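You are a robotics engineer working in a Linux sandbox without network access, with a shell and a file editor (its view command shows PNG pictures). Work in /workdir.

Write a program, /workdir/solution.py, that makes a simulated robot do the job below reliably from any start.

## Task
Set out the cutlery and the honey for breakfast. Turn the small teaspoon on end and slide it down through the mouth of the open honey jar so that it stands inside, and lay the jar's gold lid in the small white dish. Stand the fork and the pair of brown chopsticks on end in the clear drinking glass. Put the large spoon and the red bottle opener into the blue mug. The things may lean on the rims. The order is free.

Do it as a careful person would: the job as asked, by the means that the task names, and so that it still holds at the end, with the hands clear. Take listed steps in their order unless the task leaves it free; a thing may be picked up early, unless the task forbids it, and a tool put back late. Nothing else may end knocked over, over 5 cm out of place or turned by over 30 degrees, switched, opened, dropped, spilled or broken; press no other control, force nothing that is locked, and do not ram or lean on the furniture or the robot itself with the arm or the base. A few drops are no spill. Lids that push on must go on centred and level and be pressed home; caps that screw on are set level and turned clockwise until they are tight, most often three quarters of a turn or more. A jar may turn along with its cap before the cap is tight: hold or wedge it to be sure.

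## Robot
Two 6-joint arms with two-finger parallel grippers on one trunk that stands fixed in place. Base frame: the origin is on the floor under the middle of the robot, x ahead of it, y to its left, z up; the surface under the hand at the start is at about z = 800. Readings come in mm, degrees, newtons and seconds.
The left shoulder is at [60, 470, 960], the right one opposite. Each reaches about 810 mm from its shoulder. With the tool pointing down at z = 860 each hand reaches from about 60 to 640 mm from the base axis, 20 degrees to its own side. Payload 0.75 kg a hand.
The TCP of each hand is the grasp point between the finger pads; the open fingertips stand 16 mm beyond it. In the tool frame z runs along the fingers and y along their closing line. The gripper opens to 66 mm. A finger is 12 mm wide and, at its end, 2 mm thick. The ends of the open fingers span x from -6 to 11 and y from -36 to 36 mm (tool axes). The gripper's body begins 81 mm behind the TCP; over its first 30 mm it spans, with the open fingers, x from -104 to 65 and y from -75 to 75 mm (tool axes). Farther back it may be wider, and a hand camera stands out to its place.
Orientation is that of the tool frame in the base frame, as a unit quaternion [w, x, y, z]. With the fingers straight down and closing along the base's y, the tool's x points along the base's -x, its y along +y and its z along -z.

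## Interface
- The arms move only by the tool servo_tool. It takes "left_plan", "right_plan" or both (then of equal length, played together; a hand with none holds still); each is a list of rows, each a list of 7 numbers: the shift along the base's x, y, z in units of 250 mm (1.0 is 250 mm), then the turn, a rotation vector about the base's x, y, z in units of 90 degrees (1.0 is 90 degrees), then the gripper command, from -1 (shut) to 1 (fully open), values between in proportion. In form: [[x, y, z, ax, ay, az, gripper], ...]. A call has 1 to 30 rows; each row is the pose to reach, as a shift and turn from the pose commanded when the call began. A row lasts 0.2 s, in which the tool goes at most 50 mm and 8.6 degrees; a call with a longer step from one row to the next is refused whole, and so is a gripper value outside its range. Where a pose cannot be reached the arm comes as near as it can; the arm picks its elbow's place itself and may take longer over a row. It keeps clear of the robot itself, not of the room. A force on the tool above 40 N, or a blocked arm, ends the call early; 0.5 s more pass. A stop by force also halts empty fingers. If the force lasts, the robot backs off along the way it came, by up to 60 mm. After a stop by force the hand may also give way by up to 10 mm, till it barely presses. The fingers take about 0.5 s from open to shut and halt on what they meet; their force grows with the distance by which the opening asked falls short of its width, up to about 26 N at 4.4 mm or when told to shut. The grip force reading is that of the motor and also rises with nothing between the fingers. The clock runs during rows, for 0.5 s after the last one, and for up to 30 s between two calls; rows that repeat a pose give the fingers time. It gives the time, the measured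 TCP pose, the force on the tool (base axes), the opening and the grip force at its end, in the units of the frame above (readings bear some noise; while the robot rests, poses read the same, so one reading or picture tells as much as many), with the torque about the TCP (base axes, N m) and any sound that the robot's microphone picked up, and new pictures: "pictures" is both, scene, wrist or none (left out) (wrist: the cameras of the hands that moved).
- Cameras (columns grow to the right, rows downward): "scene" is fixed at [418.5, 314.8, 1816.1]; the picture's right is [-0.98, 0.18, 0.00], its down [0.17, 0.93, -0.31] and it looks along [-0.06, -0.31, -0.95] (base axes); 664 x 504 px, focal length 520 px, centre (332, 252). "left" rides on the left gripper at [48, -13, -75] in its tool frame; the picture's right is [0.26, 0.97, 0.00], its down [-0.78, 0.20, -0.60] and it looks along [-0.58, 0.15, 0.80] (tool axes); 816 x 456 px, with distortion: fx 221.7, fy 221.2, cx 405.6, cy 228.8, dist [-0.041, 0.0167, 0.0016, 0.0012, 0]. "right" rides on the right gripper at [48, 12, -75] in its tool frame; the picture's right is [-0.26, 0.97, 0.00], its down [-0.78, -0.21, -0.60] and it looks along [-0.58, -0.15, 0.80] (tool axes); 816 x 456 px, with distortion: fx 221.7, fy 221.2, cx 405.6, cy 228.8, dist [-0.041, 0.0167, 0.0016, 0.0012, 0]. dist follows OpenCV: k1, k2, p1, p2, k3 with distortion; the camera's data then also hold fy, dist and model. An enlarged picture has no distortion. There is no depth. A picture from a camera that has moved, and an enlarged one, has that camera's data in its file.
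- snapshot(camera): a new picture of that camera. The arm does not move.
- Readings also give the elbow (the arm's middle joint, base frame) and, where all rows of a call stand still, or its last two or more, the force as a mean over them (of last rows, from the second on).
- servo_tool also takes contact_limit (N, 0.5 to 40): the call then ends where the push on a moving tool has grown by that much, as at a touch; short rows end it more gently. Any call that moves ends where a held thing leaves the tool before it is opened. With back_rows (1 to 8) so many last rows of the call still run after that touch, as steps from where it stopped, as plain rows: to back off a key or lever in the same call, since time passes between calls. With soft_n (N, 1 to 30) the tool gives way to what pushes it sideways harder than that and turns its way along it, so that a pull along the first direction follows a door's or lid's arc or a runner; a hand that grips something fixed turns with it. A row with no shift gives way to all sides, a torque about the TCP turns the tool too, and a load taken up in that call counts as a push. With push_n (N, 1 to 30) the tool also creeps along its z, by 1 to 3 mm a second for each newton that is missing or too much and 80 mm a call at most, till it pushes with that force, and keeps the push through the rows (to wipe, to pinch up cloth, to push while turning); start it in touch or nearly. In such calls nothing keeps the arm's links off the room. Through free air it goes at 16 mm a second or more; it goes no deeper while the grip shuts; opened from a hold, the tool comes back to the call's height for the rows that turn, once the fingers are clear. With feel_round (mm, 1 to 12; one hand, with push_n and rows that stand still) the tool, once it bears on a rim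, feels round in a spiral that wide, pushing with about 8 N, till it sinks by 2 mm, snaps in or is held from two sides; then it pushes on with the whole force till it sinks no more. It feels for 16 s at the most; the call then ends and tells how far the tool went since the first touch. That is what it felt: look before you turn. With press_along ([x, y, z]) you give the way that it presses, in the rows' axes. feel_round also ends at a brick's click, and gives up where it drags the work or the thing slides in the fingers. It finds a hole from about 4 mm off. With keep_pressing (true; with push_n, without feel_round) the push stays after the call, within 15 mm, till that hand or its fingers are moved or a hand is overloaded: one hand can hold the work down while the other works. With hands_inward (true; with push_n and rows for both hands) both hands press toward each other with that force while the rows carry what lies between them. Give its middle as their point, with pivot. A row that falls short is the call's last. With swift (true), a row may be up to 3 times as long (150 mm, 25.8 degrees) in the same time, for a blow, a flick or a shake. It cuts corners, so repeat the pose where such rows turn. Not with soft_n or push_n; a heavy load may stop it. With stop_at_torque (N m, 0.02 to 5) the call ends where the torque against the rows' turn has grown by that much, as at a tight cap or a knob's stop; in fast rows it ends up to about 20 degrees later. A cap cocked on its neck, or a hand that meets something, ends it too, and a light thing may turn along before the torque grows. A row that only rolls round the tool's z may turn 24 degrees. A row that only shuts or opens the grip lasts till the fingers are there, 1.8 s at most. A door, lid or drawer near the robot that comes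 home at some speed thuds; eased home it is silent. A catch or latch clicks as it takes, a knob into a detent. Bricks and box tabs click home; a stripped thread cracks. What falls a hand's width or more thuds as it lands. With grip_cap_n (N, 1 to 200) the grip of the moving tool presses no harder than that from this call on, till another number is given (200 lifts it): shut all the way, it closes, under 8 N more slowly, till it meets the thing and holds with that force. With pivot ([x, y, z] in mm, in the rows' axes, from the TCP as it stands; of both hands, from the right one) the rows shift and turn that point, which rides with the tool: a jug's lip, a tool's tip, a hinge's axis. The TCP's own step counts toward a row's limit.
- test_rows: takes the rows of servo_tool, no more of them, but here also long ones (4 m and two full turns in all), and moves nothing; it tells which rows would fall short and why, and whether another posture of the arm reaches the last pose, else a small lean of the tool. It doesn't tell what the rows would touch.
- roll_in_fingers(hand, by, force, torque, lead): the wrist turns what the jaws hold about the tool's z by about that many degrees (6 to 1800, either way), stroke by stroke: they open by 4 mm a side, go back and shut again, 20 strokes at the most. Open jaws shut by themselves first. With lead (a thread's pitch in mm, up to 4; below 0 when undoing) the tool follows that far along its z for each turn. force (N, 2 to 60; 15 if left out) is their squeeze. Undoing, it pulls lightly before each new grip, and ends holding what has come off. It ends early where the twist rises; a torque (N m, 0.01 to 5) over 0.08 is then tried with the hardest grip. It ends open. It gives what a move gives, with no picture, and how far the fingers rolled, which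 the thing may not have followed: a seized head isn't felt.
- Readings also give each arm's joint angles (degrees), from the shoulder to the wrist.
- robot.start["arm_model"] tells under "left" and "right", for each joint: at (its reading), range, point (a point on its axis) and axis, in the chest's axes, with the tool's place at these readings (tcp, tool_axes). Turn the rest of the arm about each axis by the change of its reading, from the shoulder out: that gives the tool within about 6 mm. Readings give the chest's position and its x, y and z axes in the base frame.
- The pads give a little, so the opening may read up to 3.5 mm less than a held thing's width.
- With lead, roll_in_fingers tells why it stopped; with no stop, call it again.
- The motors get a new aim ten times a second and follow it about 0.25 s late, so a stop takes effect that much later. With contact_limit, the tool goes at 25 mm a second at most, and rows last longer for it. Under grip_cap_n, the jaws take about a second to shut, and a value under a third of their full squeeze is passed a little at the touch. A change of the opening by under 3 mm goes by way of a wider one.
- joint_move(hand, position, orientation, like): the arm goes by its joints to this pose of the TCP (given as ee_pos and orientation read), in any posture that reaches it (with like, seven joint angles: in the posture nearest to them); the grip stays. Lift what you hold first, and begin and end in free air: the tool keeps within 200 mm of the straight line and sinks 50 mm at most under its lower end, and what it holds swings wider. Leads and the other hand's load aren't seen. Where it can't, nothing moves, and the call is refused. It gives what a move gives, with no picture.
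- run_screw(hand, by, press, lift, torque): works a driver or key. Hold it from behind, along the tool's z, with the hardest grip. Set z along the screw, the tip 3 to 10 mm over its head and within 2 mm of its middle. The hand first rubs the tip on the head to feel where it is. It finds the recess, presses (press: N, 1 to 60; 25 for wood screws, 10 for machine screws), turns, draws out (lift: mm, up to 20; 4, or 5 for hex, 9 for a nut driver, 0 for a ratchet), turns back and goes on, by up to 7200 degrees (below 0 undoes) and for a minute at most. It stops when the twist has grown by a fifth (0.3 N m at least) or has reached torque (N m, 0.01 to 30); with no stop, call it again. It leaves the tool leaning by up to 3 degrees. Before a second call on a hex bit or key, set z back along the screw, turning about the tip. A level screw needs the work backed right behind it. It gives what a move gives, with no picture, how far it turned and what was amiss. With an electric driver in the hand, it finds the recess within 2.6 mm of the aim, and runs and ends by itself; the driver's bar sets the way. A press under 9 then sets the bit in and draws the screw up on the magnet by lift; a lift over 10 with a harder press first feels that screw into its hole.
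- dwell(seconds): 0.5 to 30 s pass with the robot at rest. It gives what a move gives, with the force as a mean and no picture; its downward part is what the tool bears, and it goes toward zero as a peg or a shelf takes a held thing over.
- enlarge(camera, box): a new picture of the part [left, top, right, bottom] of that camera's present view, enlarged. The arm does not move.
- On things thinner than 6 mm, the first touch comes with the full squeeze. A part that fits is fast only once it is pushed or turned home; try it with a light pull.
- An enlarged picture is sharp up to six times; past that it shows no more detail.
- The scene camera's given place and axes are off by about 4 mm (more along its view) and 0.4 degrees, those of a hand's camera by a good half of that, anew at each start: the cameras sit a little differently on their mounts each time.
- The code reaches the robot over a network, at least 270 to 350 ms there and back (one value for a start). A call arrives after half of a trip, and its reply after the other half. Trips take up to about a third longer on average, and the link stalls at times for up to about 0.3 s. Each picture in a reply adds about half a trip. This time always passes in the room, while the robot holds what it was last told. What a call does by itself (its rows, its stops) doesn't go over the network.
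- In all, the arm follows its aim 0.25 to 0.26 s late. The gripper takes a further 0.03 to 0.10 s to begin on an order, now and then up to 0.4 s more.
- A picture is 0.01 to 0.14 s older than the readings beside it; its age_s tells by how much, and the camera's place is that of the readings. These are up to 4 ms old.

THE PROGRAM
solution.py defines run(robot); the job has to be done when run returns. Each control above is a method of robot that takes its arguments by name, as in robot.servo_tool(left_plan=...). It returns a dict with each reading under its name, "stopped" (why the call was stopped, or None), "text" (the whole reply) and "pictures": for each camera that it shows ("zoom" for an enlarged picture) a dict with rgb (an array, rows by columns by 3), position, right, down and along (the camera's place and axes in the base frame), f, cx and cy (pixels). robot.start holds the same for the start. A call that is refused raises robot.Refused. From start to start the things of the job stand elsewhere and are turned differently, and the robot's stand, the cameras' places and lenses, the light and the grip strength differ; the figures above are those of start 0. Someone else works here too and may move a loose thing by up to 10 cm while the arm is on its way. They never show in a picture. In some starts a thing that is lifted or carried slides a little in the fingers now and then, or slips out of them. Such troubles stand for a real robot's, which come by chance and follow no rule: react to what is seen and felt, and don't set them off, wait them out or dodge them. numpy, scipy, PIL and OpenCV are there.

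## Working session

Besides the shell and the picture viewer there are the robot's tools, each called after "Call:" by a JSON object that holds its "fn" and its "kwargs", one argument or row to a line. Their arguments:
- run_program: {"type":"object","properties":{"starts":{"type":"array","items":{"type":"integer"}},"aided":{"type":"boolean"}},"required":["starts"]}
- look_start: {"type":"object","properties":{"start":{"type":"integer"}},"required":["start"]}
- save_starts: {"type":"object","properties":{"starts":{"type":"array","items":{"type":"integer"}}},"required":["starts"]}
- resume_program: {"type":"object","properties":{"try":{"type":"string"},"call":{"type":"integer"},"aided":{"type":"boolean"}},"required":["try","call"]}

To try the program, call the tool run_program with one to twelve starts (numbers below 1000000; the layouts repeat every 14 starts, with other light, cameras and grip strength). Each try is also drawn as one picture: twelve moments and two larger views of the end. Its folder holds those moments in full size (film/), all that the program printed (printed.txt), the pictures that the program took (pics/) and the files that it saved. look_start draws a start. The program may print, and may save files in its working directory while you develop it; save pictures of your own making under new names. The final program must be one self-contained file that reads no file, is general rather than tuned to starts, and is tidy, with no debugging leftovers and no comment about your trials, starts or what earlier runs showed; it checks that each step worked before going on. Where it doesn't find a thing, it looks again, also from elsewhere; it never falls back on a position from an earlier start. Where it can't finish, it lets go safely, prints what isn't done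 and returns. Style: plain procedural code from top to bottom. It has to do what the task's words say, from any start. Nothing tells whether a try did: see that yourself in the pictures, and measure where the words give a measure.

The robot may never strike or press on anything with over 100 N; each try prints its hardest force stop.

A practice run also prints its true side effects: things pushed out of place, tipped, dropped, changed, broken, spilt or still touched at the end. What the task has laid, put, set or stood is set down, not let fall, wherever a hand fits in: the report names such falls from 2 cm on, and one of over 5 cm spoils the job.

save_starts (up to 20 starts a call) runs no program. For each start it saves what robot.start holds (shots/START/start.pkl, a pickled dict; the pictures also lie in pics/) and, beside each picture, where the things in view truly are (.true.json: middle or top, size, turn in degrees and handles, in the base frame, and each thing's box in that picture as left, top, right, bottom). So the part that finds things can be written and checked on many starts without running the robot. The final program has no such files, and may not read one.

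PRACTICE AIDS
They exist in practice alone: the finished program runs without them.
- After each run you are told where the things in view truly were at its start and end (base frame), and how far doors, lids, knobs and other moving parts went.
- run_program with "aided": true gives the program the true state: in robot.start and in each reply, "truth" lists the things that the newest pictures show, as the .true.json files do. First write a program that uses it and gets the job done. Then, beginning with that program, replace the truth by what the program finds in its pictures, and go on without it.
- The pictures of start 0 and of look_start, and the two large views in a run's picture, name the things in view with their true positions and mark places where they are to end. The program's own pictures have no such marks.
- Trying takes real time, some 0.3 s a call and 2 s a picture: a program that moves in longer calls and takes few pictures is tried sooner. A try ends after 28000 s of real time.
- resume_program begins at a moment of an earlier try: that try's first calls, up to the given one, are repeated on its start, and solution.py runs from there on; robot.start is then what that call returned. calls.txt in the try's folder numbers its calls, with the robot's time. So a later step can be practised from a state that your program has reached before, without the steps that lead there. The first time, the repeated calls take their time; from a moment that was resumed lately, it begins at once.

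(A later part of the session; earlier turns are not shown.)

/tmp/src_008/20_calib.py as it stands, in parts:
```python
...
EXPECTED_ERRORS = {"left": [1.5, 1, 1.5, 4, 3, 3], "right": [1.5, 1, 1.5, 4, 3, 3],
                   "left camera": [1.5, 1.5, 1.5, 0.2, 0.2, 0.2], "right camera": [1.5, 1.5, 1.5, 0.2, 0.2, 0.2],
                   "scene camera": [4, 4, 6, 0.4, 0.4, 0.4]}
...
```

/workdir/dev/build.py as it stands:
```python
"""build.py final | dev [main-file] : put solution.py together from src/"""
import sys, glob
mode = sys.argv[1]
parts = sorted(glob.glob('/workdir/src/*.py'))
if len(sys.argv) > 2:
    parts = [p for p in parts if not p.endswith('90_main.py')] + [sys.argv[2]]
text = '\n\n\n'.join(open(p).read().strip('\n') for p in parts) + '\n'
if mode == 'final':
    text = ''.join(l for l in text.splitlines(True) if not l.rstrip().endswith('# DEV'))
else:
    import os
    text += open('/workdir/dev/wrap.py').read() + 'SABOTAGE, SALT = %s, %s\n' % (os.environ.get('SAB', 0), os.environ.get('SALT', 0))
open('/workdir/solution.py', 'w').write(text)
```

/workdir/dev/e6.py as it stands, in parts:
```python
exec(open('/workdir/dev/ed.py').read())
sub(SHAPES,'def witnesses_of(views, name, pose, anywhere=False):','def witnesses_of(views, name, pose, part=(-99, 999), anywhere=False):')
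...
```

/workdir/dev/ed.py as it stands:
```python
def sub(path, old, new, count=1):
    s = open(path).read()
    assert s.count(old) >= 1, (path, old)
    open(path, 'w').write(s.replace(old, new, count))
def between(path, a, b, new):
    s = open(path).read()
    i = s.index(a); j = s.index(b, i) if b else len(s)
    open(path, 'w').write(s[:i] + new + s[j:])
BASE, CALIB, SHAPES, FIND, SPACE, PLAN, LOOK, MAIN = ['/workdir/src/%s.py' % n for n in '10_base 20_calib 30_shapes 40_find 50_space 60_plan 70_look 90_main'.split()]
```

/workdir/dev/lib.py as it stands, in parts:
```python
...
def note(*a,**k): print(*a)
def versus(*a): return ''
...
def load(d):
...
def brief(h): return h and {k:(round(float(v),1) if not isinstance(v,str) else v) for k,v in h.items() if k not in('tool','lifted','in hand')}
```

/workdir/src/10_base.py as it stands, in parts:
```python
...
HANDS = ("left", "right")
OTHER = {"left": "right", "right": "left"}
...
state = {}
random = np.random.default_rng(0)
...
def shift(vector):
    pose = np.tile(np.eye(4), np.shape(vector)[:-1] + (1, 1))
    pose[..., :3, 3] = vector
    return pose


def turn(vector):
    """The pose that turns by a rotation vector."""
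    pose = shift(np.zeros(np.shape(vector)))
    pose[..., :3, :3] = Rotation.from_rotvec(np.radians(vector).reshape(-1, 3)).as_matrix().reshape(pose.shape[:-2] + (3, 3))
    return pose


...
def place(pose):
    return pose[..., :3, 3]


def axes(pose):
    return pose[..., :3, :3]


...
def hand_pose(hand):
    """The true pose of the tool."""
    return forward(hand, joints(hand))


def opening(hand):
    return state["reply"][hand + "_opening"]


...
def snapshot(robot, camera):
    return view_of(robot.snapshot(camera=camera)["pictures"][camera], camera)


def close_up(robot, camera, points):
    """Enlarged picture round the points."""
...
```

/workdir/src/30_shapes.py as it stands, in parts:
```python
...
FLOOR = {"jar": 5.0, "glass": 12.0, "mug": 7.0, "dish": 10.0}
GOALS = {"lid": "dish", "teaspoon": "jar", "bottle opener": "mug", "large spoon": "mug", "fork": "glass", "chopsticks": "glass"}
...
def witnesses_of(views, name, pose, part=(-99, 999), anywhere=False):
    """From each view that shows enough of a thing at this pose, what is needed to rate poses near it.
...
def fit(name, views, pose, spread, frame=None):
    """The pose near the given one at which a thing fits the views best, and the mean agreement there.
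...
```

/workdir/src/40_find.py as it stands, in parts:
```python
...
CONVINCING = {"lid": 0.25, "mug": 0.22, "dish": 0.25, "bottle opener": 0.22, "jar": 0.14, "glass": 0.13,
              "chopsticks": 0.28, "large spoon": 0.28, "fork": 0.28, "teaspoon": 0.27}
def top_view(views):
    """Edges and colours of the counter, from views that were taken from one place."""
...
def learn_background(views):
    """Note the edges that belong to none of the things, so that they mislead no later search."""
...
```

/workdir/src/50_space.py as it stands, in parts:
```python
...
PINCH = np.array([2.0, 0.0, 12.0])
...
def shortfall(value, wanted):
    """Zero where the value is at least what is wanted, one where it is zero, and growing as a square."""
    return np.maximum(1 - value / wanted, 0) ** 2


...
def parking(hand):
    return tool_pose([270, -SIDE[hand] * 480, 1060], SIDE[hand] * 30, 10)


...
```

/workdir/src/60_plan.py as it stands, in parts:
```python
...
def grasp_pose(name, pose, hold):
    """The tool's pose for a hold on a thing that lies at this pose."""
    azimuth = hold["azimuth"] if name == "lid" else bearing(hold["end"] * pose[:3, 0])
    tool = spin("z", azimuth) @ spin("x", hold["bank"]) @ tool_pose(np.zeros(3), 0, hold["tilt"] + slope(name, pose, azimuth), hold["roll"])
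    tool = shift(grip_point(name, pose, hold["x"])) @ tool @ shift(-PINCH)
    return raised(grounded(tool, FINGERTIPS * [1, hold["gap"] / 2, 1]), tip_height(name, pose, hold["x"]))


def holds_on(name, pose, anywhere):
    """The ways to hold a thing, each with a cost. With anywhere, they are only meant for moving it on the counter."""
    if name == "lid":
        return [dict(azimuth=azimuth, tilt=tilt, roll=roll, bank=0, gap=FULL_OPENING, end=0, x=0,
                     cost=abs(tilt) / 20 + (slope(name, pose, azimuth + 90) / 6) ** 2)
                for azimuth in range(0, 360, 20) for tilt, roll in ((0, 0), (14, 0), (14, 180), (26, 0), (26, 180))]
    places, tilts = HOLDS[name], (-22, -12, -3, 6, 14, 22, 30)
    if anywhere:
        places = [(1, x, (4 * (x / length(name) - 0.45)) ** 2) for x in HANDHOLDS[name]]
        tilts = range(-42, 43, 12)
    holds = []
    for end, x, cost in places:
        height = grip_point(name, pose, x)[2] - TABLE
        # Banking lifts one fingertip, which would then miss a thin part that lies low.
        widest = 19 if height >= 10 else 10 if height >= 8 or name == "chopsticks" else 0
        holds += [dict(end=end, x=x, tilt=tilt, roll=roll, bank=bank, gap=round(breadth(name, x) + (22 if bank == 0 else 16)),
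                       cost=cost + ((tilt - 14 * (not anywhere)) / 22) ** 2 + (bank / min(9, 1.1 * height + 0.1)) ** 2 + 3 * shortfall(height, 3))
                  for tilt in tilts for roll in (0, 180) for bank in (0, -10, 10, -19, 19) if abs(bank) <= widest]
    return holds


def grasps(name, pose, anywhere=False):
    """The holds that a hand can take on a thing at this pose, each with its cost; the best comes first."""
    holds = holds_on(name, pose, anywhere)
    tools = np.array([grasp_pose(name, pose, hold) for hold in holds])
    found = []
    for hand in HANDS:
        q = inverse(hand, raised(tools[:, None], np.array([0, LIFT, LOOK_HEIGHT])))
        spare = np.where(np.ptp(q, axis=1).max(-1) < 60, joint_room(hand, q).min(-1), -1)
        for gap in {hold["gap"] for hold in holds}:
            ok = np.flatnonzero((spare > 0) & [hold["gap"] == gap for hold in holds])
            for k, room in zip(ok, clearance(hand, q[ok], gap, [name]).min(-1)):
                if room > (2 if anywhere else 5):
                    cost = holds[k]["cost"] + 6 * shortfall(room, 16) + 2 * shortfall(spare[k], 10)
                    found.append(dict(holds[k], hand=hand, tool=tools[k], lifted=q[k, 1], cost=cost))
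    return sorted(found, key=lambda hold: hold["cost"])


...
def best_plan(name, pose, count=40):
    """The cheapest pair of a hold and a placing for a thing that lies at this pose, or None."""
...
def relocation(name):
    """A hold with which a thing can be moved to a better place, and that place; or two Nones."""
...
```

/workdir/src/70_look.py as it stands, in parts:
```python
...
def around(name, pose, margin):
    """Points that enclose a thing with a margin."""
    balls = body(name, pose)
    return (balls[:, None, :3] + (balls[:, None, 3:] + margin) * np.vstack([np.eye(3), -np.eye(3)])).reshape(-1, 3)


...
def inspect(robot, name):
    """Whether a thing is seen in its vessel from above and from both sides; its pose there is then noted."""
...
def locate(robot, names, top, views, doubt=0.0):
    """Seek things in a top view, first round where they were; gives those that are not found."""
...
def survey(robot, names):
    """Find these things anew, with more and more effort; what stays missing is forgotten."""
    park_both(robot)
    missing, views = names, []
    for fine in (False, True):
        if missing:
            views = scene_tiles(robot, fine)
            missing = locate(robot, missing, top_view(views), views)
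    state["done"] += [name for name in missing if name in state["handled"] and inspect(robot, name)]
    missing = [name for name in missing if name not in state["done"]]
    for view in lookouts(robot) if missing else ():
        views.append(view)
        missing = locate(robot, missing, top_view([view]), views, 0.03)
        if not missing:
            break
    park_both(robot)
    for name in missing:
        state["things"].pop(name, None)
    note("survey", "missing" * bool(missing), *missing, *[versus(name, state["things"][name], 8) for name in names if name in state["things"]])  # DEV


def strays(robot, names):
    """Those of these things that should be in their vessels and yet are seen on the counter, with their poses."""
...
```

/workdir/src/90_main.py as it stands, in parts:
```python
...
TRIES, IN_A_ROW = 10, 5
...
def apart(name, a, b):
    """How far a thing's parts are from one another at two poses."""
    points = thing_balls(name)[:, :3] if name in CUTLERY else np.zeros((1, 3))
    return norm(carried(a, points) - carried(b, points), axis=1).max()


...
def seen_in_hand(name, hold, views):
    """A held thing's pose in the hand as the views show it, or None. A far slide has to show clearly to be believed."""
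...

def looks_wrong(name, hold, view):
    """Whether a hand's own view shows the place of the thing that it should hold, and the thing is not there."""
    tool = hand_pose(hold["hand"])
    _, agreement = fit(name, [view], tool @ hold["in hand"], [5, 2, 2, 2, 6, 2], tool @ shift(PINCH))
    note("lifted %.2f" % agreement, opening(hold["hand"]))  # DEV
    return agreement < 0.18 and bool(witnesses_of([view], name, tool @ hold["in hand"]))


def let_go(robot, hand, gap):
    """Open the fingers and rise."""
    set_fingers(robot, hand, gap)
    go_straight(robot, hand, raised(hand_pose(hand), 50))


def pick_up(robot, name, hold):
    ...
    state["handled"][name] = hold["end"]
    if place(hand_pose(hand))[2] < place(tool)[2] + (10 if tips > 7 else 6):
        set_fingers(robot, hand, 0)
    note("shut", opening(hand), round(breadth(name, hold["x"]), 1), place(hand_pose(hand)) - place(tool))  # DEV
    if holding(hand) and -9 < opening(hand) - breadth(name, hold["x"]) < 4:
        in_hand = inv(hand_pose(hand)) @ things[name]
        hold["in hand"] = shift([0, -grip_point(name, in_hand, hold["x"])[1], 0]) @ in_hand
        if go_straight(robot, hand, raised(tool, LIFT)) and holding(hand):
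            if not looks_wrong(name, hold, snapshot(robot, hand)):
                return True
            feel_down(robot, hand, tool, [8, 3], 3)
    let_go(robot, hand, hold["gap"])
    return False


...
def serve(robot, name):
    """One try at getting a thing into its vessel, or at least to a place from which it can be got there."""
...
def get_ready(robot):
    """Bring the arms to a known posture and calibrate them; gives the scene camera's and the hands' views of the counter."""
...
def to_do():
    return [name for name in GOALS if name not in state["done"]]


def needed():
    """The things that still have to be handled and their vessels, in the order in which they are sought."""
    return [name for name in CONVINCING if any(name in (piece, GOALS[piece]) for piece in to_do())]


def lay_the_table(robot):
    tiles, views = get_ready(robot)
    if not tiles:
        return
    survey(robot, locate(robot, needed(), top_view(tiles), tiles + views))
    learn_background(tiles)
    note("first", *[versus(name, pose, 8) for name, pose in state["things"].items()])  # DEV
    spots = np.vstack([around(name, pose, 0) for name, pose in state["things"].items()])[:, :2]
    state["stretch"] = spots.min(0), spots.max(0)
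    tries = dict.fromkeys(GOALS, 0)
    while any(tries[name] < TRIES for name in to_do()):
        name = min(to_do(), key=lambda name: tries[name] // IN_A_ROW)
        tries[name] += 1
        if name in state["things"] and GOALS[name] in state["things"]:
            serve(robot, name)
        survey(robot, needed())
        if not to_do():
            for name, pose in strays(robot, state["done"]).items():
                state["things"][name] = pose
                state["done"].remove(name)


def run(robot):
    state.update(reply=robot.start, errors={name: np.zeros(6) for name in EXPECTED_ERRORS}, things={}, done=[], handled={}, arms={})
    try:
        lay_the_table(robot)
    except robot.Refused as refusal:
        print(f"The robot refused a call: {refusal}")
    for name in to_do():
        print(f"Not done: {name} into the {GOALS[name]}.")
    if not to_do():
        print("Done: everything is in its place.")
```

```bash
cd /workdir && cat > /tmp/e.py <<'EOF'
exec(open('/workdir/dev/ed.py').read())
sub(PLAN, "for tilt in tilts for roll in (0, 180) for bank in (0, -10, 10, -19, 19) if abs(bank) <= widest]",
 "for tilt in tilts for roll in (0, 180) for bank in (0, -10, 10, -19, 19) if abs(bank) <= widest and height > 1]")
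sub(PLAN, """    holds = holds_on(name, pose, anywhere)
    tools = np.array([grasp_pose(name, pose, hold) for hold in holds])
    found = []
    for hand in HANDS:
""", """    holds = holds_on(name, pose, anywhere)
    tools = np.array([grasp_pose(name, pose, hold) for hold in holds])
    found = []
    for hand in HANDS if holds else ():
""")
EOF
python3 /tmp/e.py && cat > dev/t73.py <<'EOF'
exec(open('/workdir/dev/lib.py').read())
errors,K=pickle.load(open('/workdir/dev/edge43.pk','rb'))
state['errors']=errors
p,things=pickle.load(open('/tmp/p43.pk','rb'))
state['things']=things; things['teaspoon']=p; state['done']=['lid']; state['handled']={'teaspoon':1}
state['stretch']=np.array([220,-400.]),np.array([680,420.])
state['reply']={}
for h in HANDS:
    P=parking(h); x,y,z,w=Rotation.from_matrix(axes(P)).as_quat(); state['reply'][h+'_ee_pos']=place(P); state['reply'][h+'_orientation']=[w,x,y,z]
print(best_plan('teaspoon',p))
for h in grasps('teaspoon',p,True)[:8]: print(brief(h), place(h['tool']))
h,q=relocation('teaspoon'); print(brief(h),q)
EOF
OMP_NUM_THREADS=1 python3 dev/t73.py
```

```text
None
{'end': 1.0, 'x': 70.0, 'tilt': -6.0, 'roll': 0.0, 'bank': 0.0, 'gap': 28.0, 'cost': 0.4, 'hand': 'right'} [ 240.2 -138.9  816.8]
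{'end': 1.0, 'x': 70.0, 'tilt': -6.0, 'roll': 180.0, 'bank': 0.0, 'gap': 28.0, 'cost': 0.4, 'hand': 'right'} [ 236.3 -138.3  816.3]
{'end': 1.0, 'x': 70.0, 'tilt': 6.0, 'roll': 0.0, 'bank': 0.0, 'gap': 28.0, 'cost': 0.4, 'hand': 'right'} [ 237.7 -138.5  817.7]
{'end': 1.0, 'x': 70.0, 'tilt': 6.0, 'roll': 180.0, 'bank': 0.0, 'gap': 28.0, 'cost': 0.4, 'hand': 'right'} [ 233.9 -138.   816.4]
{'end': 1.0, 'x': 70.0, 'tilt': -18.0, 'roll': 0.0, 'bank': 0.0, 'gap': 28.0, 'cost': 1.0, 'hand': 'right'} [ 242.7 -139.2  816.3]
{'end': 1.0, 'x': 70.0, 'tilt': -18.0, 'roll': 180.0, 'bank': 0.0, 'gap': 28.0, 'cost': 1.0, 'hand': 'right'} [ 238.7 -138.7  816.7]
{'end': 1.0, 'x': 70.0, 'tilt': 18.0, 'roll': 0.0, 'bank': 0.0, 'gap': 28.0, 'cost': 1.0, 'hand': 'right'} [ 235.3 -138.2  817.9]
{'end': 1.0, 'x': 70.0, 'tilt': 18.0, 'roll': 180.0, 'bank': 0.0, 'gap': 28.0, 'cost': 1.0, 'hand': 'right'} [ 231.8 -137.7  815.8]
{'end': 1.0, 'x': 70.0, 'tilt': -6.0, 'roll': 0.0, 'bank': 0.0, 'gap': 28.0, 'cost': 0.4, 'hand': 'right'} [[  -0.    1.    0.  350.]
 [  -1.   -0.    0. -180.]
 [   0.    0.    1.  800.]
 [   0.    0.    0.    1.]]
```

```bash
cd /workdir && cat > /tmp/e.py <<'EOF'
exec(open('/workdir/dev/ed.py').read())
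between(MAIN, 'def looks_wrong(', 'def let_go(', '''def sits_well(robot, name, hold):
    """Look at a thing that has just been lifted; False if it is not in the fingers or, in the first tries, has swung in them."""
    hand = hold["hand"]
    tool, view = hand_pose(hand), snapshot(robot, hand)
    pose = tool @ hold["in hand"]
    _, agreement = fit(name, [view], pose, [5, 2, 2, 2, 6, 2], tool @ shift(PINCH))
    note("lifted %.2f" % agreement, opening(hand))  # DEV
    if agreement < 0.18 and witnesses_of([view], name, pose):
        return False
    if name == "lid" or state["tries"][name] > 3:
        return True
    seen = seen_in_hand(name, hold, [view] + [close_up(robot, camera, around(name, pose, 40)) for camera in ("scene", OTHER[hand])])
    note("swing", seen is not None and round(apart(name, seen, hold["in hand"])))  # DEV
    return seen is None or apart(name, seen, hold["in hand"]) < 15


''')
sub(MAIN, "            if not looks_wrong(name, hold, snapshot(robot, hand)):\n", "            if sits_well(robot, name, hold):\n")
sub(PLAN, """                    cost = holds[k]["cost"] + 6 * shortfall(room, 16) + 2 * shortfall(spare[k], 10)
""", """                    cost = holds[k]["cost"] + 6 * shortfall(room, 16) + 2 * shortfall(spare[k], 10) + variety * random.random()
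""")
sub(PLAN, """    found = []
    for hand in HANDS if holds else ():
""", """    # After repeated failures, other holds get their turn.
    found, variety = [], 2 * (state["tries"][name] > 2)
    for hand in HANDS if holds else ():
""")
between(MAIN, 'def needed():', 'def run(robot):', '''def needed():
    """The things that still have to be handled and their vessels, in the order in which they are sought."""
    return [name for name in CONVINCING if any(name in (piece, GOALS[piece]) for piece in to_do())]


def take_stock(robot):
    """Calibrate and find the things for the first time; False if the cameras cannot be calibrated."""
    tiles, views = get_ready(robot)
    if not tiles:
        return False
    survey(robot, locate(robot, needed(), top_view(tiles), tiles + views))
    learn_background(tiles)
    note("first", *[versus(name, pose, 8) for name, pose in state["things"].items()])  # DEV
    spots = np.vstack([around(name, pose, 0) for name, pose in state["things"].items()])[:, :2]
    state["stretch"] = spots.min(0), spots.max(0)
    return True


def lay_the_table(robot):
    things, tries = state["things"], state["tries"]
    while any(tries[name] < TRIES for name in to_do()):
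        name = min(to_do(), key=lambda name: tries[name] // IN_A_ROW)
        pair = [GOALS[name], name]
        if not all(part in things for part in pair):
            survey(robot, pair)
        if not all(part in things for part in pair):
            tries[name] += IN_A_ROW
            continue
        tries[name] += 1
        serve(robot, name)
        survey(robot, [other for other in needed() if other in things or other in FLOOR])
        if not to_do():
            for name, pose in strays(robot, state["done"]).items():
                things[name] = pose
                state["done"].remove(name)


''')
sub(MAIN, """    state.update(reply=robot.start, errors={name: np.zeros(6) for name in EXPECTED_ERRORS}, things={}, done=[], handled={}, arms={})
    try:
        lay_the_table(robot)
""", """    state.update(reply=robot.start, errors={name: np.zeros(6) for name in EXPECTED_ERRORS}, arms={},
                 things={}, done=[], handled={}, tries=dict.fromkeys(GOALS, 0))
    try:
        if take_stock(robot):
            lay_the_table(robot)
""")
EOF
python3 /tmp/e.py && sed -n '/^def get_ready/,$p' src/90_main.py && echo 'state["tries"]=dict.fromkeys(GOALS,0)' >> dev/lib.py
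```

```text
def get_ready(robot):
    """Bring the arms to a known posture and calibrate them; gives the scene camera's and the hands' views of the counter."""
    state["lenses"] = {camera: view_of(picture, camera) for camera, picture in robot.start["pictures"].items()}
    for hand in HANDS:
        q = inverse(hand, parking(hand))
        x, y, z, w = Rotation.from_matrix(axes(parking(hand))).as_quat()
        state["reply"] = robot.joint_move(hand=hand, position=place(parking(hand)).tolist(), orientation=[w, x, y, z],
                                          like=np.insert(q, 2, 0).tolist())
        state["arms"][hand] = {"aim": q, "slack": np.zeros(6), "gap": FULL_OPENING}
    for _ in range(2):
        tiles, views = scene_tiles(robot, True), list(lookouts(robot))
        good = calibrate(tiles, views)
        note("calibrated", [agreeing(m) for m in state["matches"]], state["errors"]["left"], state["errors"]["right"])  # DEV
        keep("errors", state["errors"])  # DEV
        if min(good.values()) >= 3:
            return tiles, views
    return None, None


def to_do():
    return [name for name in GOALS if name not in state["done"]]


def needed():
    """The things that still have to be handled and their vessels, in the order in which they are sought."""
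    return [name for name in CONVINCING if any(name in (piece, GOALS[piece]) for piece in to_do())]


def take_stock(robot):
    """Calibrate and find the things for the first time; False if the cameras cannot be calibrated."""
    tiles, views = get_ready(robot)
    if not tiles:
        return False
    survey(robot, locate(robot, needed(), top_view(tiles), tiles + views))
    learn_background(tiles)
    note("first", *[versus(name, pose, 8) for name, pose in state["things"].items()])  # DEV
    spots = np.vstack([around(name, pose, 0) for name, pose in state["things"].items()])[:, :2]
    state["stretch"] = spots.min(0), spots.max(0)
    return True


def lay_the_table(robot):
    things, tries = state["things"], state["tries"]
    while any(tries[name] < TRIES for name in to_do()):
        name = min(to_do(), key=lambda name: tries[name] // IN_A_ROW)
        pair = [GOALS[name], name]
        if not all(part in things for part in pair):
            survey(robot, pair)
        if not all(part in things for part in pair):
            tries[name] += IN_A_ROW
            continue
        tries[name] += 1
        serve(robot, name)
        survey(robot, [other for other in needed() if other in things or other in FLOOR])
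        if not to_do():
            for name, pose in strays(robot, state["done"]).items():
                things[name] = pose
                state["done"].remove(name)


def run(robot):
    state.update(reply=robot.start, errors={name: np.zeros(6) for name in EXPECTED_ERRORS}, arms={},
                 things={}, done=[], handled={}, tries=dict.fromkeys(GOALS, 0))
    try:
        if take_stock(robot):
            lay_the_table(robot)
    except robot.Refused as refusal:
        print(f"The robot refused a call: {refusal}")
    for name in to_do():
        print(f"Not done: {name} into the {GOALS[name]}.")
    if not to_do():
        print("Done: everything is in its place.")
```

```bash
cd /workdir && cat > /tmp/e.py <<'EOF'
exec(open('/workdir/dev/ed.py').read())
between(MAIN, '        pair = [GOALS[name], name]', '        if not to_do():\n            for name, pose in strays', '''        if name in things and GOALS[name] in things:
            tries[name] += 1
            serve(robot, name)
            survey(robot, [other for other in needed() if other in things or other in FLOOR])
        elif survey(robot, [GOALS[name], name]):
            tries[name] += IN_A_ROW
''')
sub(LOOK, '"""Find these things anew, with more and more effort; what stays missing is forgotten."""', '"""Find these things anew, with more and more effort; gives those that stay missing, and forgets where they were."""')
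sub(LOOK, 'if name in state["handled"] and inspect(robot, name)]', 'if name in state["handled"] and GOALS[name] in state["things"] and inspect(robot, name)]')
sub(LOOK, """for name in names if name in state["things"]])  # DEV
""", """for name in names if name in state["things"]])  # DEV
    return missing
""")
EOF
python3 /tmp/e.py && python3 dev/build.py dev && python3 -c "import solution"
```

```text
(no output)
```

Call:
{"fn": "run_program", "kwargs": {
  "starts": [46,47,48,49,50,51,52,53],
  "aided": true
}}

```text
start 46: the program ran to its end; ended at 630 s after 313 calls; force stops 0; side effects: none; picture: runs/015_start46/film.png
truly, at the start (base frame, mm): teaspoon middle [340.0, -41.0, 807.0], turned -11.0 degrees; honey jar top [551.0, -64.0, 804.0], turned 134.0 degrees; fork middle [384.0, 125.0, 811.0], turned -91.0 degrees; tumbler top [467.0, 53.0, 812.0], turned -65.0 degrees; chopsticks middle [310.0, 129.0, 804.0], turned -85.0 degrees; bottle opener middle [315.0, -167.0, 812.0], turned 110.0 degrees; mug top [594.0, -219.0, 807.0], turned -46.0 degrees; spoon middle [412.0, -226.0, 809.0], turned 91.0 degrees; lid middle [310.0, 300.0, 807.0], turned -90.0 degrees; dip dish middle [460.0, 270.0, 815.0], turned -90.0 degrees; tumbler middle [467.0, 53.0, 846.0], turned -65.0 degrees; honey jar middle [551.0, -64.0, 848.0], turned 134.0 degrees; large folded baking paper sheet middle [582.0, 325.0, 800.0]; mug middle [606.0, -232.0, 847.0], turned -46.0 degrees
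truly, at the end (base frame, mm): teaspoon middle [558.0, -54.0, 871.0], turned -113.0 degrees; honey jar top [551.0, -64.0, 804.0], turned 134.0 degrees; fork middle [498.0, 53.0, 890.0], turned 180.0 degrees; tumbler top [467.0, 53.0, 812.0], turned -66.0 degrees; chopsticks middle [478.0, 14.0, 903.0], turned 107.0 degrees; bottle opener middle [599.0, -214.0, 870.0], turned 172.0 degrees; mug top [594.0, -219.0, 807.0], turned -46.0 degrees; spoon middle [623.0, -228.0, 881.0], turned 2.0 degrees; lid middle [460.0, 269.0, 818.0], turned -75.0 degrees; dip dish middle [460.0, 270.0, 815.0], turned -90.0 degrees; large folded baking paper sheet middle [582.0, 325.0, 800.0]
truly, parts that move: kitchen scale tare button slides from 0 (shut) to 2 (open) mm: -0 at the start, -0 to -0 on the way, -0 at the end; kettle switch turns from 0 (shut) to 14 (open) degrees: 0 at the start, 0 to 0 on the way, 0 at the end; carton flap turns from 0 (shut) to 170 (open) degrees: 0 at the start, 0 to 0 on the way, 0 at the end; front dust tab turns from 0 (shut) to 150 (open) degrees: -0 at the start, -0 to -0 on the way, -0 at the end
Done: everything is in its place.

start 47: the program ran to its end; ended at 783 s after 355 calls; force stops 0; side effects: none; picture: runs/015_start47/film.png
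truly, at the start (base frame, mm): teaspoon middle [398.0, -81.0, 807.0], turned -11.0 degrees; honey jar top [645.0, -62.0, 804.0], turned -145.0 degrees; fork middle [411.0, 145.0, 811.0], turned 88.0 degrees; tumbler top [515.0, 54.0, 812.0], turned -81.0 degrees; chopsticks middle [344.0, 96.0, 804.0], turned -85.0 degrees; bottle opener middle [348.0, -205.0, 812.0], turned 136.0 degrees; mug top [530.0, -170.0, 807.0], turned 0.0 degrees; spoon middle [552.0, -304.0, 809.0], turned 42.0 degrees; lid middle [360.0, 300.0, 807.0], turned -90.0 degrees; dip dish middle [493.0, 212.0, 815.0], turned -100.0 degrees; tumbler middle [515.0, 54.0, 846.0], turned -81.0 degrees; mug middle [548.0, -170.0, 847.0], turned 0.0 degrees; honey jar middle [645.0, -62.0, 848.0], turned -145.0 degrees
truly, at the end (base frame, mm): teaspoon middle [656.0, -59.0, 870.0], turned -176.0 degrees; honey jar top [645.0, -62.0, 804.0], turned -145.0 degrees; fork middle [516.0, 23.0, 890.0], turned 92.0 degrees; tumbler top [515.0, 54.0, 812.0], turned -81.0 degrees; chopsticks middle [555.0, 74.0, 908.0], turned -157.0 degrees; bottle opener middle [535.0, -173.0, 870.0], turned -170.0 degrees; mug top [530.0, -170.0, 807.0], turned 0.0 degrees; spoon middle [557.0, -155.0, 882.0], turned 10.0 degrees; lid middle [493.0, 211.0, 818.0], turned -92.0 degrees; dip dish middle [493.0, 212.0, 815.0], turned -100.0 degrees
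truly, parts that move: kitchen scale tare button slides from 0 (shut) to 2 (open) mm: -0 at the start, -0 to -0 on the way, -0 at the end; carton flap turns from 0 (shut) to 170 (open) degrees: 0 at the start, 0 to 0 on the way, 0 at the end; front dust tab turns from 0 (shut) to 150 (open) degrees: -0 at the start, -0 to -0 on the way, -0 at the end
Done: everything is in its place.

start 48: the program ran to its end; ended at 591 s after 286 calls; force stops 0; side effects: none; picture: runs/015_start48/film.png
truly, at the start (base frame, mm): teaspoon middle [372.0, -68.0, 807.0], turned 72.0 degrees; honey jar top [600.0, -49.0, 804.0], turned 74.0 degrees; fork middle [386.0, 144.0, 811.0], turned 91.0 degrees; tumbler top [470.0, 80.0, 812.0], turned -90.0 degrees; chopsticks middle [283.0, 112.0, 804.0], turned -94.0 degrees; bottle opener middle [258.0, -169.0, 812.0], turned -90.0 degrees; mug top [494.0, -282.0, 807.0], turned 56.0 degrees; spoon middle [361.0, -270.0, 809.0], turned 58.0 degrees; lid middle [310.0, 300.0, 807.0], turned -90.0 degrees; dip dish middle [426.0, 315.0, 815.0], turned 168.0 degrees; tumbler middle [470.0, 80.0, 846.0], turned -90.0 degrees; mug middle [504.0, -267.0, 847.0], turned 56.0 degrees; honey jar middle [600.0, -49.0, 848.0], turned 74.0 degrees; large folded baking paper sheet middle [582.0, 325.0, 800.0]
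truly, at the end (base frame, mm): teaspoon middle [611.0, -48.0, 870.0], turned -168.0 degrees; honey jar top [600.0, -49.0, 804.0], turned 74.0 degrees; fork middle [468.0, 49.0, 890.0], turned 85.0 degrees; tumbler top [470.0, 80.0, 812.0], turned -90.0 degrees; chopsticks middle [510.0, 84.0, 903.0], turned -178.0 degrees; bottle opener middle [502.0, -269.0, 874.0], turned -124.0 degrees; mug top [494.0, -282.0, 807.0], turned 56.0 degrees; spoon middle [487.0, -255.0, 884.0], turned -95.0 degrees; lid middle [426.0, 315.0, 818.0], turned -74.0 degrees; dip dish middle [426.0, 315.0, 815.0], turned 168.0 degrees; mug middle [504.0, -267.0, 847.0], turned 56.0 degrees; large folded baking paper sheet middle [582.0, 325.0, 800.0]
truly, parts that move: kitchen scale tare button slides from 0 (shut) to 2 (open) mm: -0 at the start, -0 to -0 on the way, -0 at the end; carton flap turns from 0 (shut) to 170 (open) degrees: 0 at the start, 0 to 0 on the way, 0 at the end; front dust tab turns from 0 (shut) to 150 (open) degrees: -0 at the start, -0 to -0 on the way, -0 at the end; kettle switch turns from 0 (shut) to 14 (open) degrees: 0 at the start, 0 to 0 on the way, 0 at the end
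Done: everything is in its place.

start 49: the program ran to its end; ended at 733 s after 345 calls; force stops 0; side effects: none; picture: runs/015_start49/film.png
truly, at the start (base frame, mm): teaspoon middle [430.0, 0.0, 807.0], turned -90.0 degrees; honey jar top [522.0, -14.0, 804.0], turned 67.0 degrees; fork middle [430.0, 220.0, 811.0], turned -90.0 degrees; tumbler top [527.0, 143.0, 812.0], turned 9.0 degrees; chopsticks middle [374.0, 151.0, 804.0], turned -87.0 degrees; bottle opener middle [404.0, -156.0, 812.0], turned 32.0 degrees; mug top [581.0, -226.0, 807.0], turned 173.0 degrees; spoon middle [371.0, -252.0, 809.0], turned 177.0 degrees; lid middle [360.0, 350.0, 807.0], turned -90.0 degrees; dip dish middle [490.0, 398.0, 815.0], turned 128.0 degrees; tumbler middle [527.0, 143.0, 846.0], turned 9.0 degrees; honey jar middle [522.0, -14.0, 848.0], turned 67.0 degrees; mug middle [563.0, -224.0, 847.0], turned 173.0 degrees; large folded baking paper sheet middle [632.0, 375.0, 800.0]
truly, at the end (base frame, mm): teaspoon middle [521.0, -7.0, 866.0], turned -120.0 degrees; honey jar top [522.0, -14.0, 804.0], turned 68.0 degrees; fork middle [555.0, 157.0, 890.0], turned -153.0 degrees; tumbler top [527.0, 143.0, 812.0], turned 9.0 degrees; chopsticks middle [528.0, 92.0, 911.0], turned 91.0 degrees; bottle opener middle [578.0, -220.0, 870.0], turned -114.0 degrees; mug top [581.0, -226.0, 807.0], turned 173.0 degrees; spoon middle [598.0, -202.0, 881.0], turned 76.0 degrees; lid middle [490.0, 397.0, 817.0], turned -78.0 degrees; dip dish middle [490.0, 398.0, 815.0], turned 128.0 degrees
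truly, parts that move: kitchen scale tare button slides from 0 (shut) to 2 (open) mm: -0 at the start, -0 to -0 on the way, -0 at the end; kettle switch turns from 0 (shut) to 14 (open) degrees: 0 at the start, 0 to 0 on the way, 0 at the end; front dust tab turns from 0 (shut) to 150 (open) degrees: -0 at the start, -0 to -0 on the way, -0 at the end; carton flap turns from 0 (shut) to 170 (open) degrees: 0 at the start, 0 to 0 on the way, 0 at the end
Done: everything is in its place.

start 50: the program ran to its end; ended at 682 s after 335 calls; force stops 0; side effects: none; picture: runs/015_start50/film.png
truly, at the start (base frame, mm): teaspoon middle [442.0, -117.0, 807.0], turned 48.0 degrees; honey jar top [555.0, -66.0, 804.0], turned -82.0 degrees; fork middle [380.0, 120.0, 811.0], turned -90.0 degrees; tumbler top [450.0, 65.0, 812.0], turned 99.0 degrees; chopsticks middle [290.0, 32.0, 804.0], turned 117.0 degrees; bottle opener middle [309.0, -313.0, 812.0], turned -82.0 degrees; mug top [547.0, -294.0, 807.0], turned -156.0 degrees; spoon middle [380.0, -320.0, 809.0], turned -90.0 degrees; lid middle [310.0, 250.0, 807.0], turned -90.0 degrees; dip dish middle [426.0, 300.0, 815.0], turned -80.0 degrees; tumbler middle [450.0, 65.0, 846.0], turned 99.0 degrees; honey jar middle [555.0, -66.0, 848.0], turned -82.0 degrees; mug middle [531.0, -301.0, 847.0], turned -156.0 degrees
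truly, at the end (base frame, mm): teaspoon middle [568.0, -65.0, 871.0], turned 176.0 degrees; honey jar top [555.0, -66.0, 804.0], turned -82.0 degrees; fork middle [481.0, 63.0, 890.0], turned 176.0 degrees; tumbler top [450.0, 65.0, 812.0], turned 99.0 degrees; chopsticks middle [432.0, 22.0, 909.0], turned 68.0 degrees; bottle opener middle [547.0, -289.0, 870.0], turned -126.0 degrees; mug top [547.0, -294.0, 807.0], turned -156.0 degrees; spoon middle [557.0, -284.0, 894.0], turned 100.0 degrees; lid middle [427.0, 299.0, 818.0], turned -75.0 degrees; dip dish middle [426.0, 299.0, 815.0], turned -80.0 degrees; mug middle [531.0, -301.0, 847.0], turned -156.0 degrees
truly, parts that move: kitchen scale tare button slides from 0 (shut) to 2 (open) mm: -0 at the start, -0 to -0 on the way, -0 at the end; kettle switch turns from 0 (shut) to 14 (open) degrees: 0 at the start, 0 to 0 on the way, 0 at the end; carton flap turns from 0 (shut) to 170 (open) degrees: 0 at the start, 0 to 0 on the way, 0 at the end; front dust tab turns from 0 (shut) to 150 (open) degrees: -0 at the start, -0 to -0 on the way, -0 at the end; kettle lid turns from 0 (shut) to 82 (open) degrees: -0 at the start, -0 to -0 on the way, -0 at the end
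Done: everything is in its place.

start 51: the program ran to its end; ended at 637 s after 304 calls; force stops 0; side effects: none; picture: runs/015_start51/film.png
truly, at the start (base frame, mm): teaspoon middle [423.0, -106.0, 807.0], turned -167.0 degrees; honey jar top [603.0, -101.0, 804.0], turned 89.0 degrees; fork middle [393.0, 138.0, 811.0], turned -88.0 degrees; tumbler top [470.0, 30.0, 812.0], turned -90.0 degrees; chopsticks middle [300.0, 48.0, 804.0], turned 84.0 degrees; bottle opener middle [282.0, -153.0, 812.0], turned 69.0 degrees; mug top [586.0, -237.0, 807.0], turned -123.0 degrees; spoon middle [423.0, -329.0, 809.0], turned -75.0 degrees; lid middle [310.0, 250.0, 807.0], turned -90.0 degrees; dip dish middle [443.0, 301.0, 815.0], turned 93.0 degrees; tumbler middle [470.0, 30.0, 846.0], turned -90.0 degrees; mug middle [576.0, -252.0, 847.0], turned -123.0 degrees; honey jar middle [603.0, -101.0, 848.0], turned 89.0 degrees
truly, at the end (base frame, mm): teaspoon middle [615.0, -105.0, 871.0], turned 172.0 degrees; honey jar top [603.0, -101.0, 804.0], turned 89.0 degrees; fork middle [500.0, 22.0, 890.0], turned 164.0 degrees; tumbler top [470.0, 30.0, 812.0], turned -90.0 degrees; chopsticks middle [511.0, 35.0, 905.0], turned -173.0 degrees; bottle opener middle [590.0, -241.0, 870.0], turned 177.0 degrees; mug top [586.0, -237.0, 807.0], turned -123.0 degrees; spoon middle [615.0, -228.0, 882.0], turned -2.0 degrees; lid middle [443.0, 301.0, 818.0], turned -75.0 degrees; dip dish middle [443.0, 301.0, 815.0], turned 93.0 degrees; mug middle [576.0, -252.0, 847.0], turned -123.0 degrees
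truly, parts that move: kitchen scale tare button slides from 0 (shut) to 2 (open) mm: -0 at the start, -0 to -0 on the way, -0 at the end; kettle switch turns from 0 (shut) to 14 (open) degrees: 0 at the start, 0 to 0 on the way, 0 at the end; carton flap turns from 0 (shut) to 170 (open) degrees: 0 at the start, 0 to 0 on the way, 0 at the end; front dust tab turns from 0 (shut) to 150 (open) degrees: -0 at the start, -0 to -0 on the way, -0 at the end
Done: everything is in its place.

start 52: the program ran to its end; ended at 793 s after 379 calls; force stops 0; side effects: none; picture: runs/015_start52/film.png
truly, at the start (base frame, mm): teaspoon middle [482.0, -43.0, 807.0], turned -111.0 degrees; honey jar top [577.0, 32.0, 804.0], turned 76.0 degrees; fork middle [450.0, 159.0, 811.0], turned 86.0 degrees; tumbler top [538.0, 141.0, 812.0], turned 23.0 degrees; chopsticks middle [383.0, 159.0, 804.0], turned 104.0 degrees; bottle opener middle [370.0, -154.0, 812.0], turned 87.0 degrees; mug top [590.0, -203.0, 807.0], turned 33.0 degrees; spoon middle [471.0, -252.0, 809.0], turned -96.0 degrees; lid middle [410.0, 350.0, 807.0], turned -90.0 degrees; dip dish middle [528.0, 455.0, 815.0], turned -34.0 degrees; tumbler middle [538.0, 141.0, 846.0], turned 23.0 degrees; honey jar middle [577.0, 32.0, 848.0], turned 76.0 degrees; mug middle [605.0, -193.0, 847.0], turned 33.0 degrees
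truly, at the end (base frame, mm): teaspoon middle [580.0, 45.0, 871.0], turned -104.0 degrees; honey jar top [577.0, 32.0, 804.0], turned 76.0 degrees; fork middle [542.0, 109.0, 891.0], turned 91.0 degrees; tumbler top [538.0, 141.0, 812.0], turned 24.0 degrees; chopsticks middle [559.0, 106.0, 904.0], turned 116.0 degrees; bottle opener middle [600.0, -200.0, 872.0], turned -179.0 degrees; mug top [590.0, -203.0, 807.0], turned 33.0 degrees; spoon middle [604.0, -229.0, 881.0], turned -42.0 degrees; lid middle [528.0, 454.0, 818.0], turned -76.0 degrees; dip dish middle [528.0, 455.0, 815.0], turned -34.0 degrees
truly, parts that move: kitchen scale tare button slides from 0 (shut) to 2 (open) mm: -0 at the start, -0 to -0 on the way, -0 at the end; carton flap turns from 0 (shut) to 170 (open) degrees: 0 at the start, 0 to 0 on the way, 0 at the end; kettle switch turns from 0 (shut) to 14 (open) degrees: 0 at the start, 0 to 0 on the way, 0 at the end; second drawer slides from 0 (shut) to 595 (open) mm: 0 at the start, 0 to 0 on the way, 0 at the end; front dust tab turns from 0 (shut) to 150 (open) degrees: -0 at the start, -0 to -0 on the way, -0 at the end
Done: everything is in its place.

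start 53: the program ran to its end; ended at 593 s after 292 calls; force stops 0; side effects: none; picture: runs/015_start53/film.png
truly, at the start (base frame, mm): teaspoon middle [412.0, -128.0, 807.0], turned 18.0 degrees; honey jar top [652.0, -95.0, 804.0], turned -120.0 degrees; fork middle [407.0, 95.0, 811.0], turned 85.0 degrees; tumbler top [490.0, 36.0, 812.0], turned 177.0 degrees; chopsticks middle [300.0, 119.0, 804.0], turned -90.0 degrees; bottle opener middle [348.0, -265.0, 812.0], turned -107.0 degrees; mug top [583.0, -289.0, 807.0], turned -43.0 degrees; spoon middle [430.0, -320.0, 809.0], turned -90.0 degrees; lid middle [360.0, 250.0, 807.0], turned -90.0 degrees; dip dish middle [491.0, 287.0, 815.0], turned -13.0 degrees; tumbler middle [490.0, 36.0, 846.0], turned 177.0 degrees; mug middle [596.0, -301.0, 847.0], turned -43.0 degrees; honey jar middle [652.0, -95.0, 848.0], turned -120.0 degrees
truly, at the end (base frame, mm): teaspoon middle [664.0, -97.0, 870.0], turned -175.0 degrees; honey jar top [652.0, -95.0, 804.0], turned -120.0 degrees; fork middle [483.0, 6.0, 890.0], turned 77.0 degrees; tumbler top [490.0, 36.0, 812.0], turned 177.0 degrees; chopsticks middle [539.0, 40.0, 910.0], turned -176.0 degrees; bottle opener middle [587.0, -281.0, 871.0], turned -121.0 degrees; mug top [583.0, -289.0, 807.0], turned -43.0 degrees; spoon middle [581.0, -289.0, 897.0], turned -122.0 degrees; lid middle [491.0, 285.0, 818.0], turned -75.0 degrees; dip dish middle [491.0, 286.0, 815.0], turned -12.0 degrees; mug middle [596.0, -301.0, 847.0], turned -43.0 degrees
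truly, parts that move: kitchen scale tare button slides from 0 (shut) to 2 (open) mm: -0 at the start, -0 to -0 on the way, -0 at the end; kettle switch turns from 0 (shut) to 14 (open) degrees: 0 at the start, 0 to 0 on the way, 0 at the end; carton flap turns from 0 (shut) to 170 (open) degrees: 0 at the start, 0 to 0 on the way, 0 at the end; front dust tab turns from 0 (shut) to 150 (open) degrees: -0 at the start, -0 to -0 on the way, -0 at the end
Done: everything is in its place.
```

```bash
cd /workdir; cp -r src old/src_015; for s in 46 47 48 49 50 51 52 53; do echo "== $s: $(grep -o 'swing .*' runs/015_start$s/notes.txt | tr '\n' ' ' | sed 's/swing //g') $(tail -1 runs/015_start$s/notes.txt)"; done; OMP_NUM_THREADS=1 python3 dev/t67.py $(ls runs | grep '^015') 2>&1 | cut -c1-260
```

```text
== 46: 6 7 7 2 2  [313 t=623 w=1304]  spent joint 2/6s enlar 112/244s servo 157/682s snaps 42/107s cpu 155 MB 242
== 47: 5 8 31 69 11 3 3  [355 t=778 w=1522]  spent joint 2/5s enlar 128/296s servo 179/795s snaps 46/113s cpu 190 MB 244
== 48: 3 6 4 4 2  [286 t=586 w=1188]  spent joint 2/5s enlar 106/230s servo 136/591s snaps 42/110s cpu 144 MB 244
== 49: 44 7 7 2 3 1 6  [345 t=728 w=1435]  spent joint 2/5s enlar 128/290s servo 169/767s snaps 46/118s cpu 164 MB 251
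== 50: 3 4 9 2 17 2  [335 t=678 w=1331]  spent joint 2/6s enlar 120/254s servo 169/724s snaps 44/112s cpu 145 MB 241
== 51: 4 5 2 3 4  [304 t=632 w=1298]  spent joint 2/6s enlar 112/260s servo 147/636s snaps 43/110s cpu 168 MB 249
== 52: 4 36 7 5 1 3  [379 t=788 w=1506]  spent joint 2/6s enlar 135/298s servo 194/784s snaps 48/116s cpu 187 MB 248
== 53: 5 9 4 5 2  [292 t=588 w=1213]  spent joint 2/6s enlar 106/239s servo 142/593s snaps 42/102s cpu 155 MB 247
5/46 lid; tea; bot; lar; for; cho
5/47 lid; tea; bot; lar SW11 [x112 t6 r180 b0 o3.3]; lar SW19 [x112 t6 r180 b0 o4.9]; lar; for; cho
5/48 lid; tea; bot; lar; for; cho
5/49 lid; tea; tea; bot; lar; for OUT(call+5 11s z106 far21 fell32 t0) [x84 t14 r0 b0 o7.1]; for; cho
5/50 lid; tea; bot; lar; for; cho SW10 [x112 t14 r180 b0 o11.4]; cho
5/51 lid; tea; bot; lar; for; cho
5/52 lid; tea; tea OUT(call+1 2s z48 far2 fell5 t0) [x27 t6 r180 b0 o7.4]; tea SW17 [x27 t22 r0 b0 o7.9]; tea; bot; lar; for; cho
5/53 lid; tea; bot; lar; for; cho
```

View /workdir/runs/015_start49/film.png

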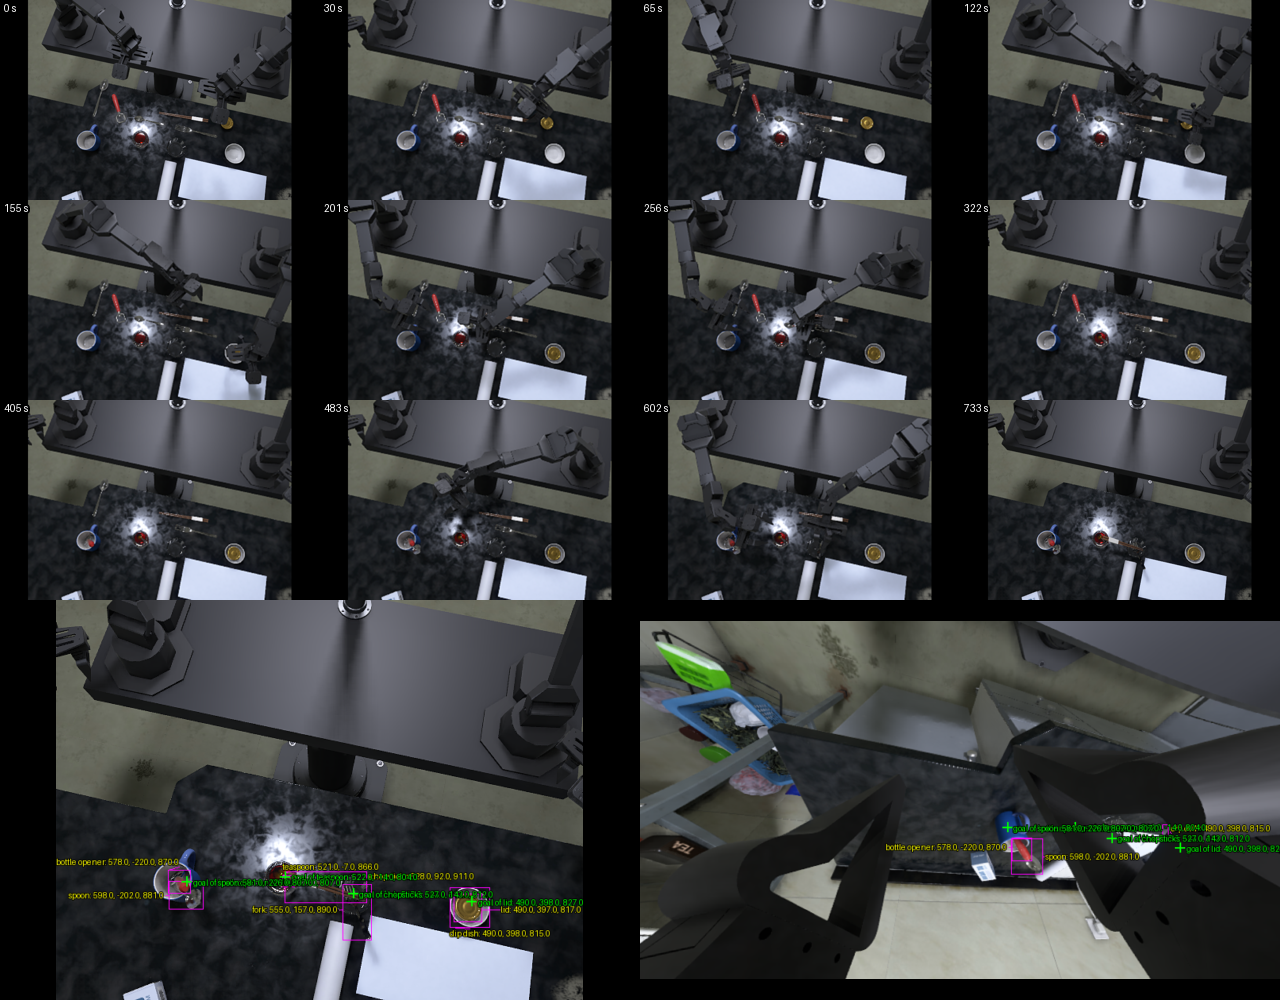

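```bash
cd /workdir && cat > dev/t74.py <<'EOF'
import pickle,sys,re,numpy as np
N={'teaspoon':('teaspoon','honey jar'),'large spoon':('spoon','mug'),'fork':('fork','tumbler'),'bottle opener':('bottle opener','mug'),'chopsticks':('chopsticks','tumbler')}
R={}
for d in sys.argv[1:]:
    try: f=open(f'/workdir/runs/{d}/log.pkl','rb'); notes=open(f'/workdir/runs/{d}/notes.txt').read()
    except Exception: continue
    if 'spent' not in notes: continue
    T={}
    while True:
        try: e=pickle.load(f)
        except Exception: break
        if isinstance(e,list): break
        if e[0] in('image','keep') or not isinstance(e[2],dict): continue
        for t in e[2].get('truth') or []:
            if 'centre' in t: T[t['name']]=t
    for n,(k,v) in N.items():
        m=re.findall(r"\]  %s \{'end': (-?1)"%n,notes)
        if m and k in T: R.setdefault((n,m[-1]),[]).append((T[k]['tilt'],T[k]['foot_top_z'][0]-800,d[1:].replace('_start','/')))
for k,v in sorted(R.items()):
    print(k,len(v),' '.join('%d/%d'%x[:2] for x in sorted(v)))
EOF
python3 dev/t74.py $(ls runs | grep '^00[89]\|^01[0345]')
```

```text
('bottle opener', '1') 27 56/5 56/5 56/5 56/5 57/2 57/3 57/3 57/3 57/3 58/2 58/2 58/2 58/2 58/2 58/2 58/2 58/2 58/2 59/2 60/2 60/3 61/4 61/4 64/1 68/4 71/4 72/5
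('chopsticks', '1') 27 43/29 43/30 44/27 46/22 46/23 47/21 48/18 48/19 48/19 48/19 48/19 49/16 49/17 49/18 51/11 51/11 51/11 51/12 51/13 51/13 53/11 54/11 54/13 62/10 64/10 64/10 128/9
('fork', '-1') 2 47/10 47/10
('fork', '1') 25 58/2 58/2 58/2 58/2 58/2 58/2 58/2 58/2 58/2 58/2 58/2 58/2 58/2 58/2 58/2 58/2 58/2 58/2 58/2 58/2 58/2 58/2 58/2 59/2 59/2
('large spoon', '-1') 22 46/5 47/5 47/5 47/6 48/3 48/3 48/3 48/4 48/5 48/5 48/5 48/5 48/5 48/11 49/3 49/3 49/3 49/5 50/2 51/3 60/6 62/6
('large spoon', '1') 5 55/0 55/0 59/-3 74/3 82/3
('teaspoon', '1') 27 13/-22 71/1 72/0 72/1 72/1 72/1 72/1 73/1 73/1 73/1 73/1 73/1 74/0 74/0 74/1 74/1 74/1 74/1 74/2 75/1 75/2 76/1 76/1 77/2 78/0 121/2 162/-3
```

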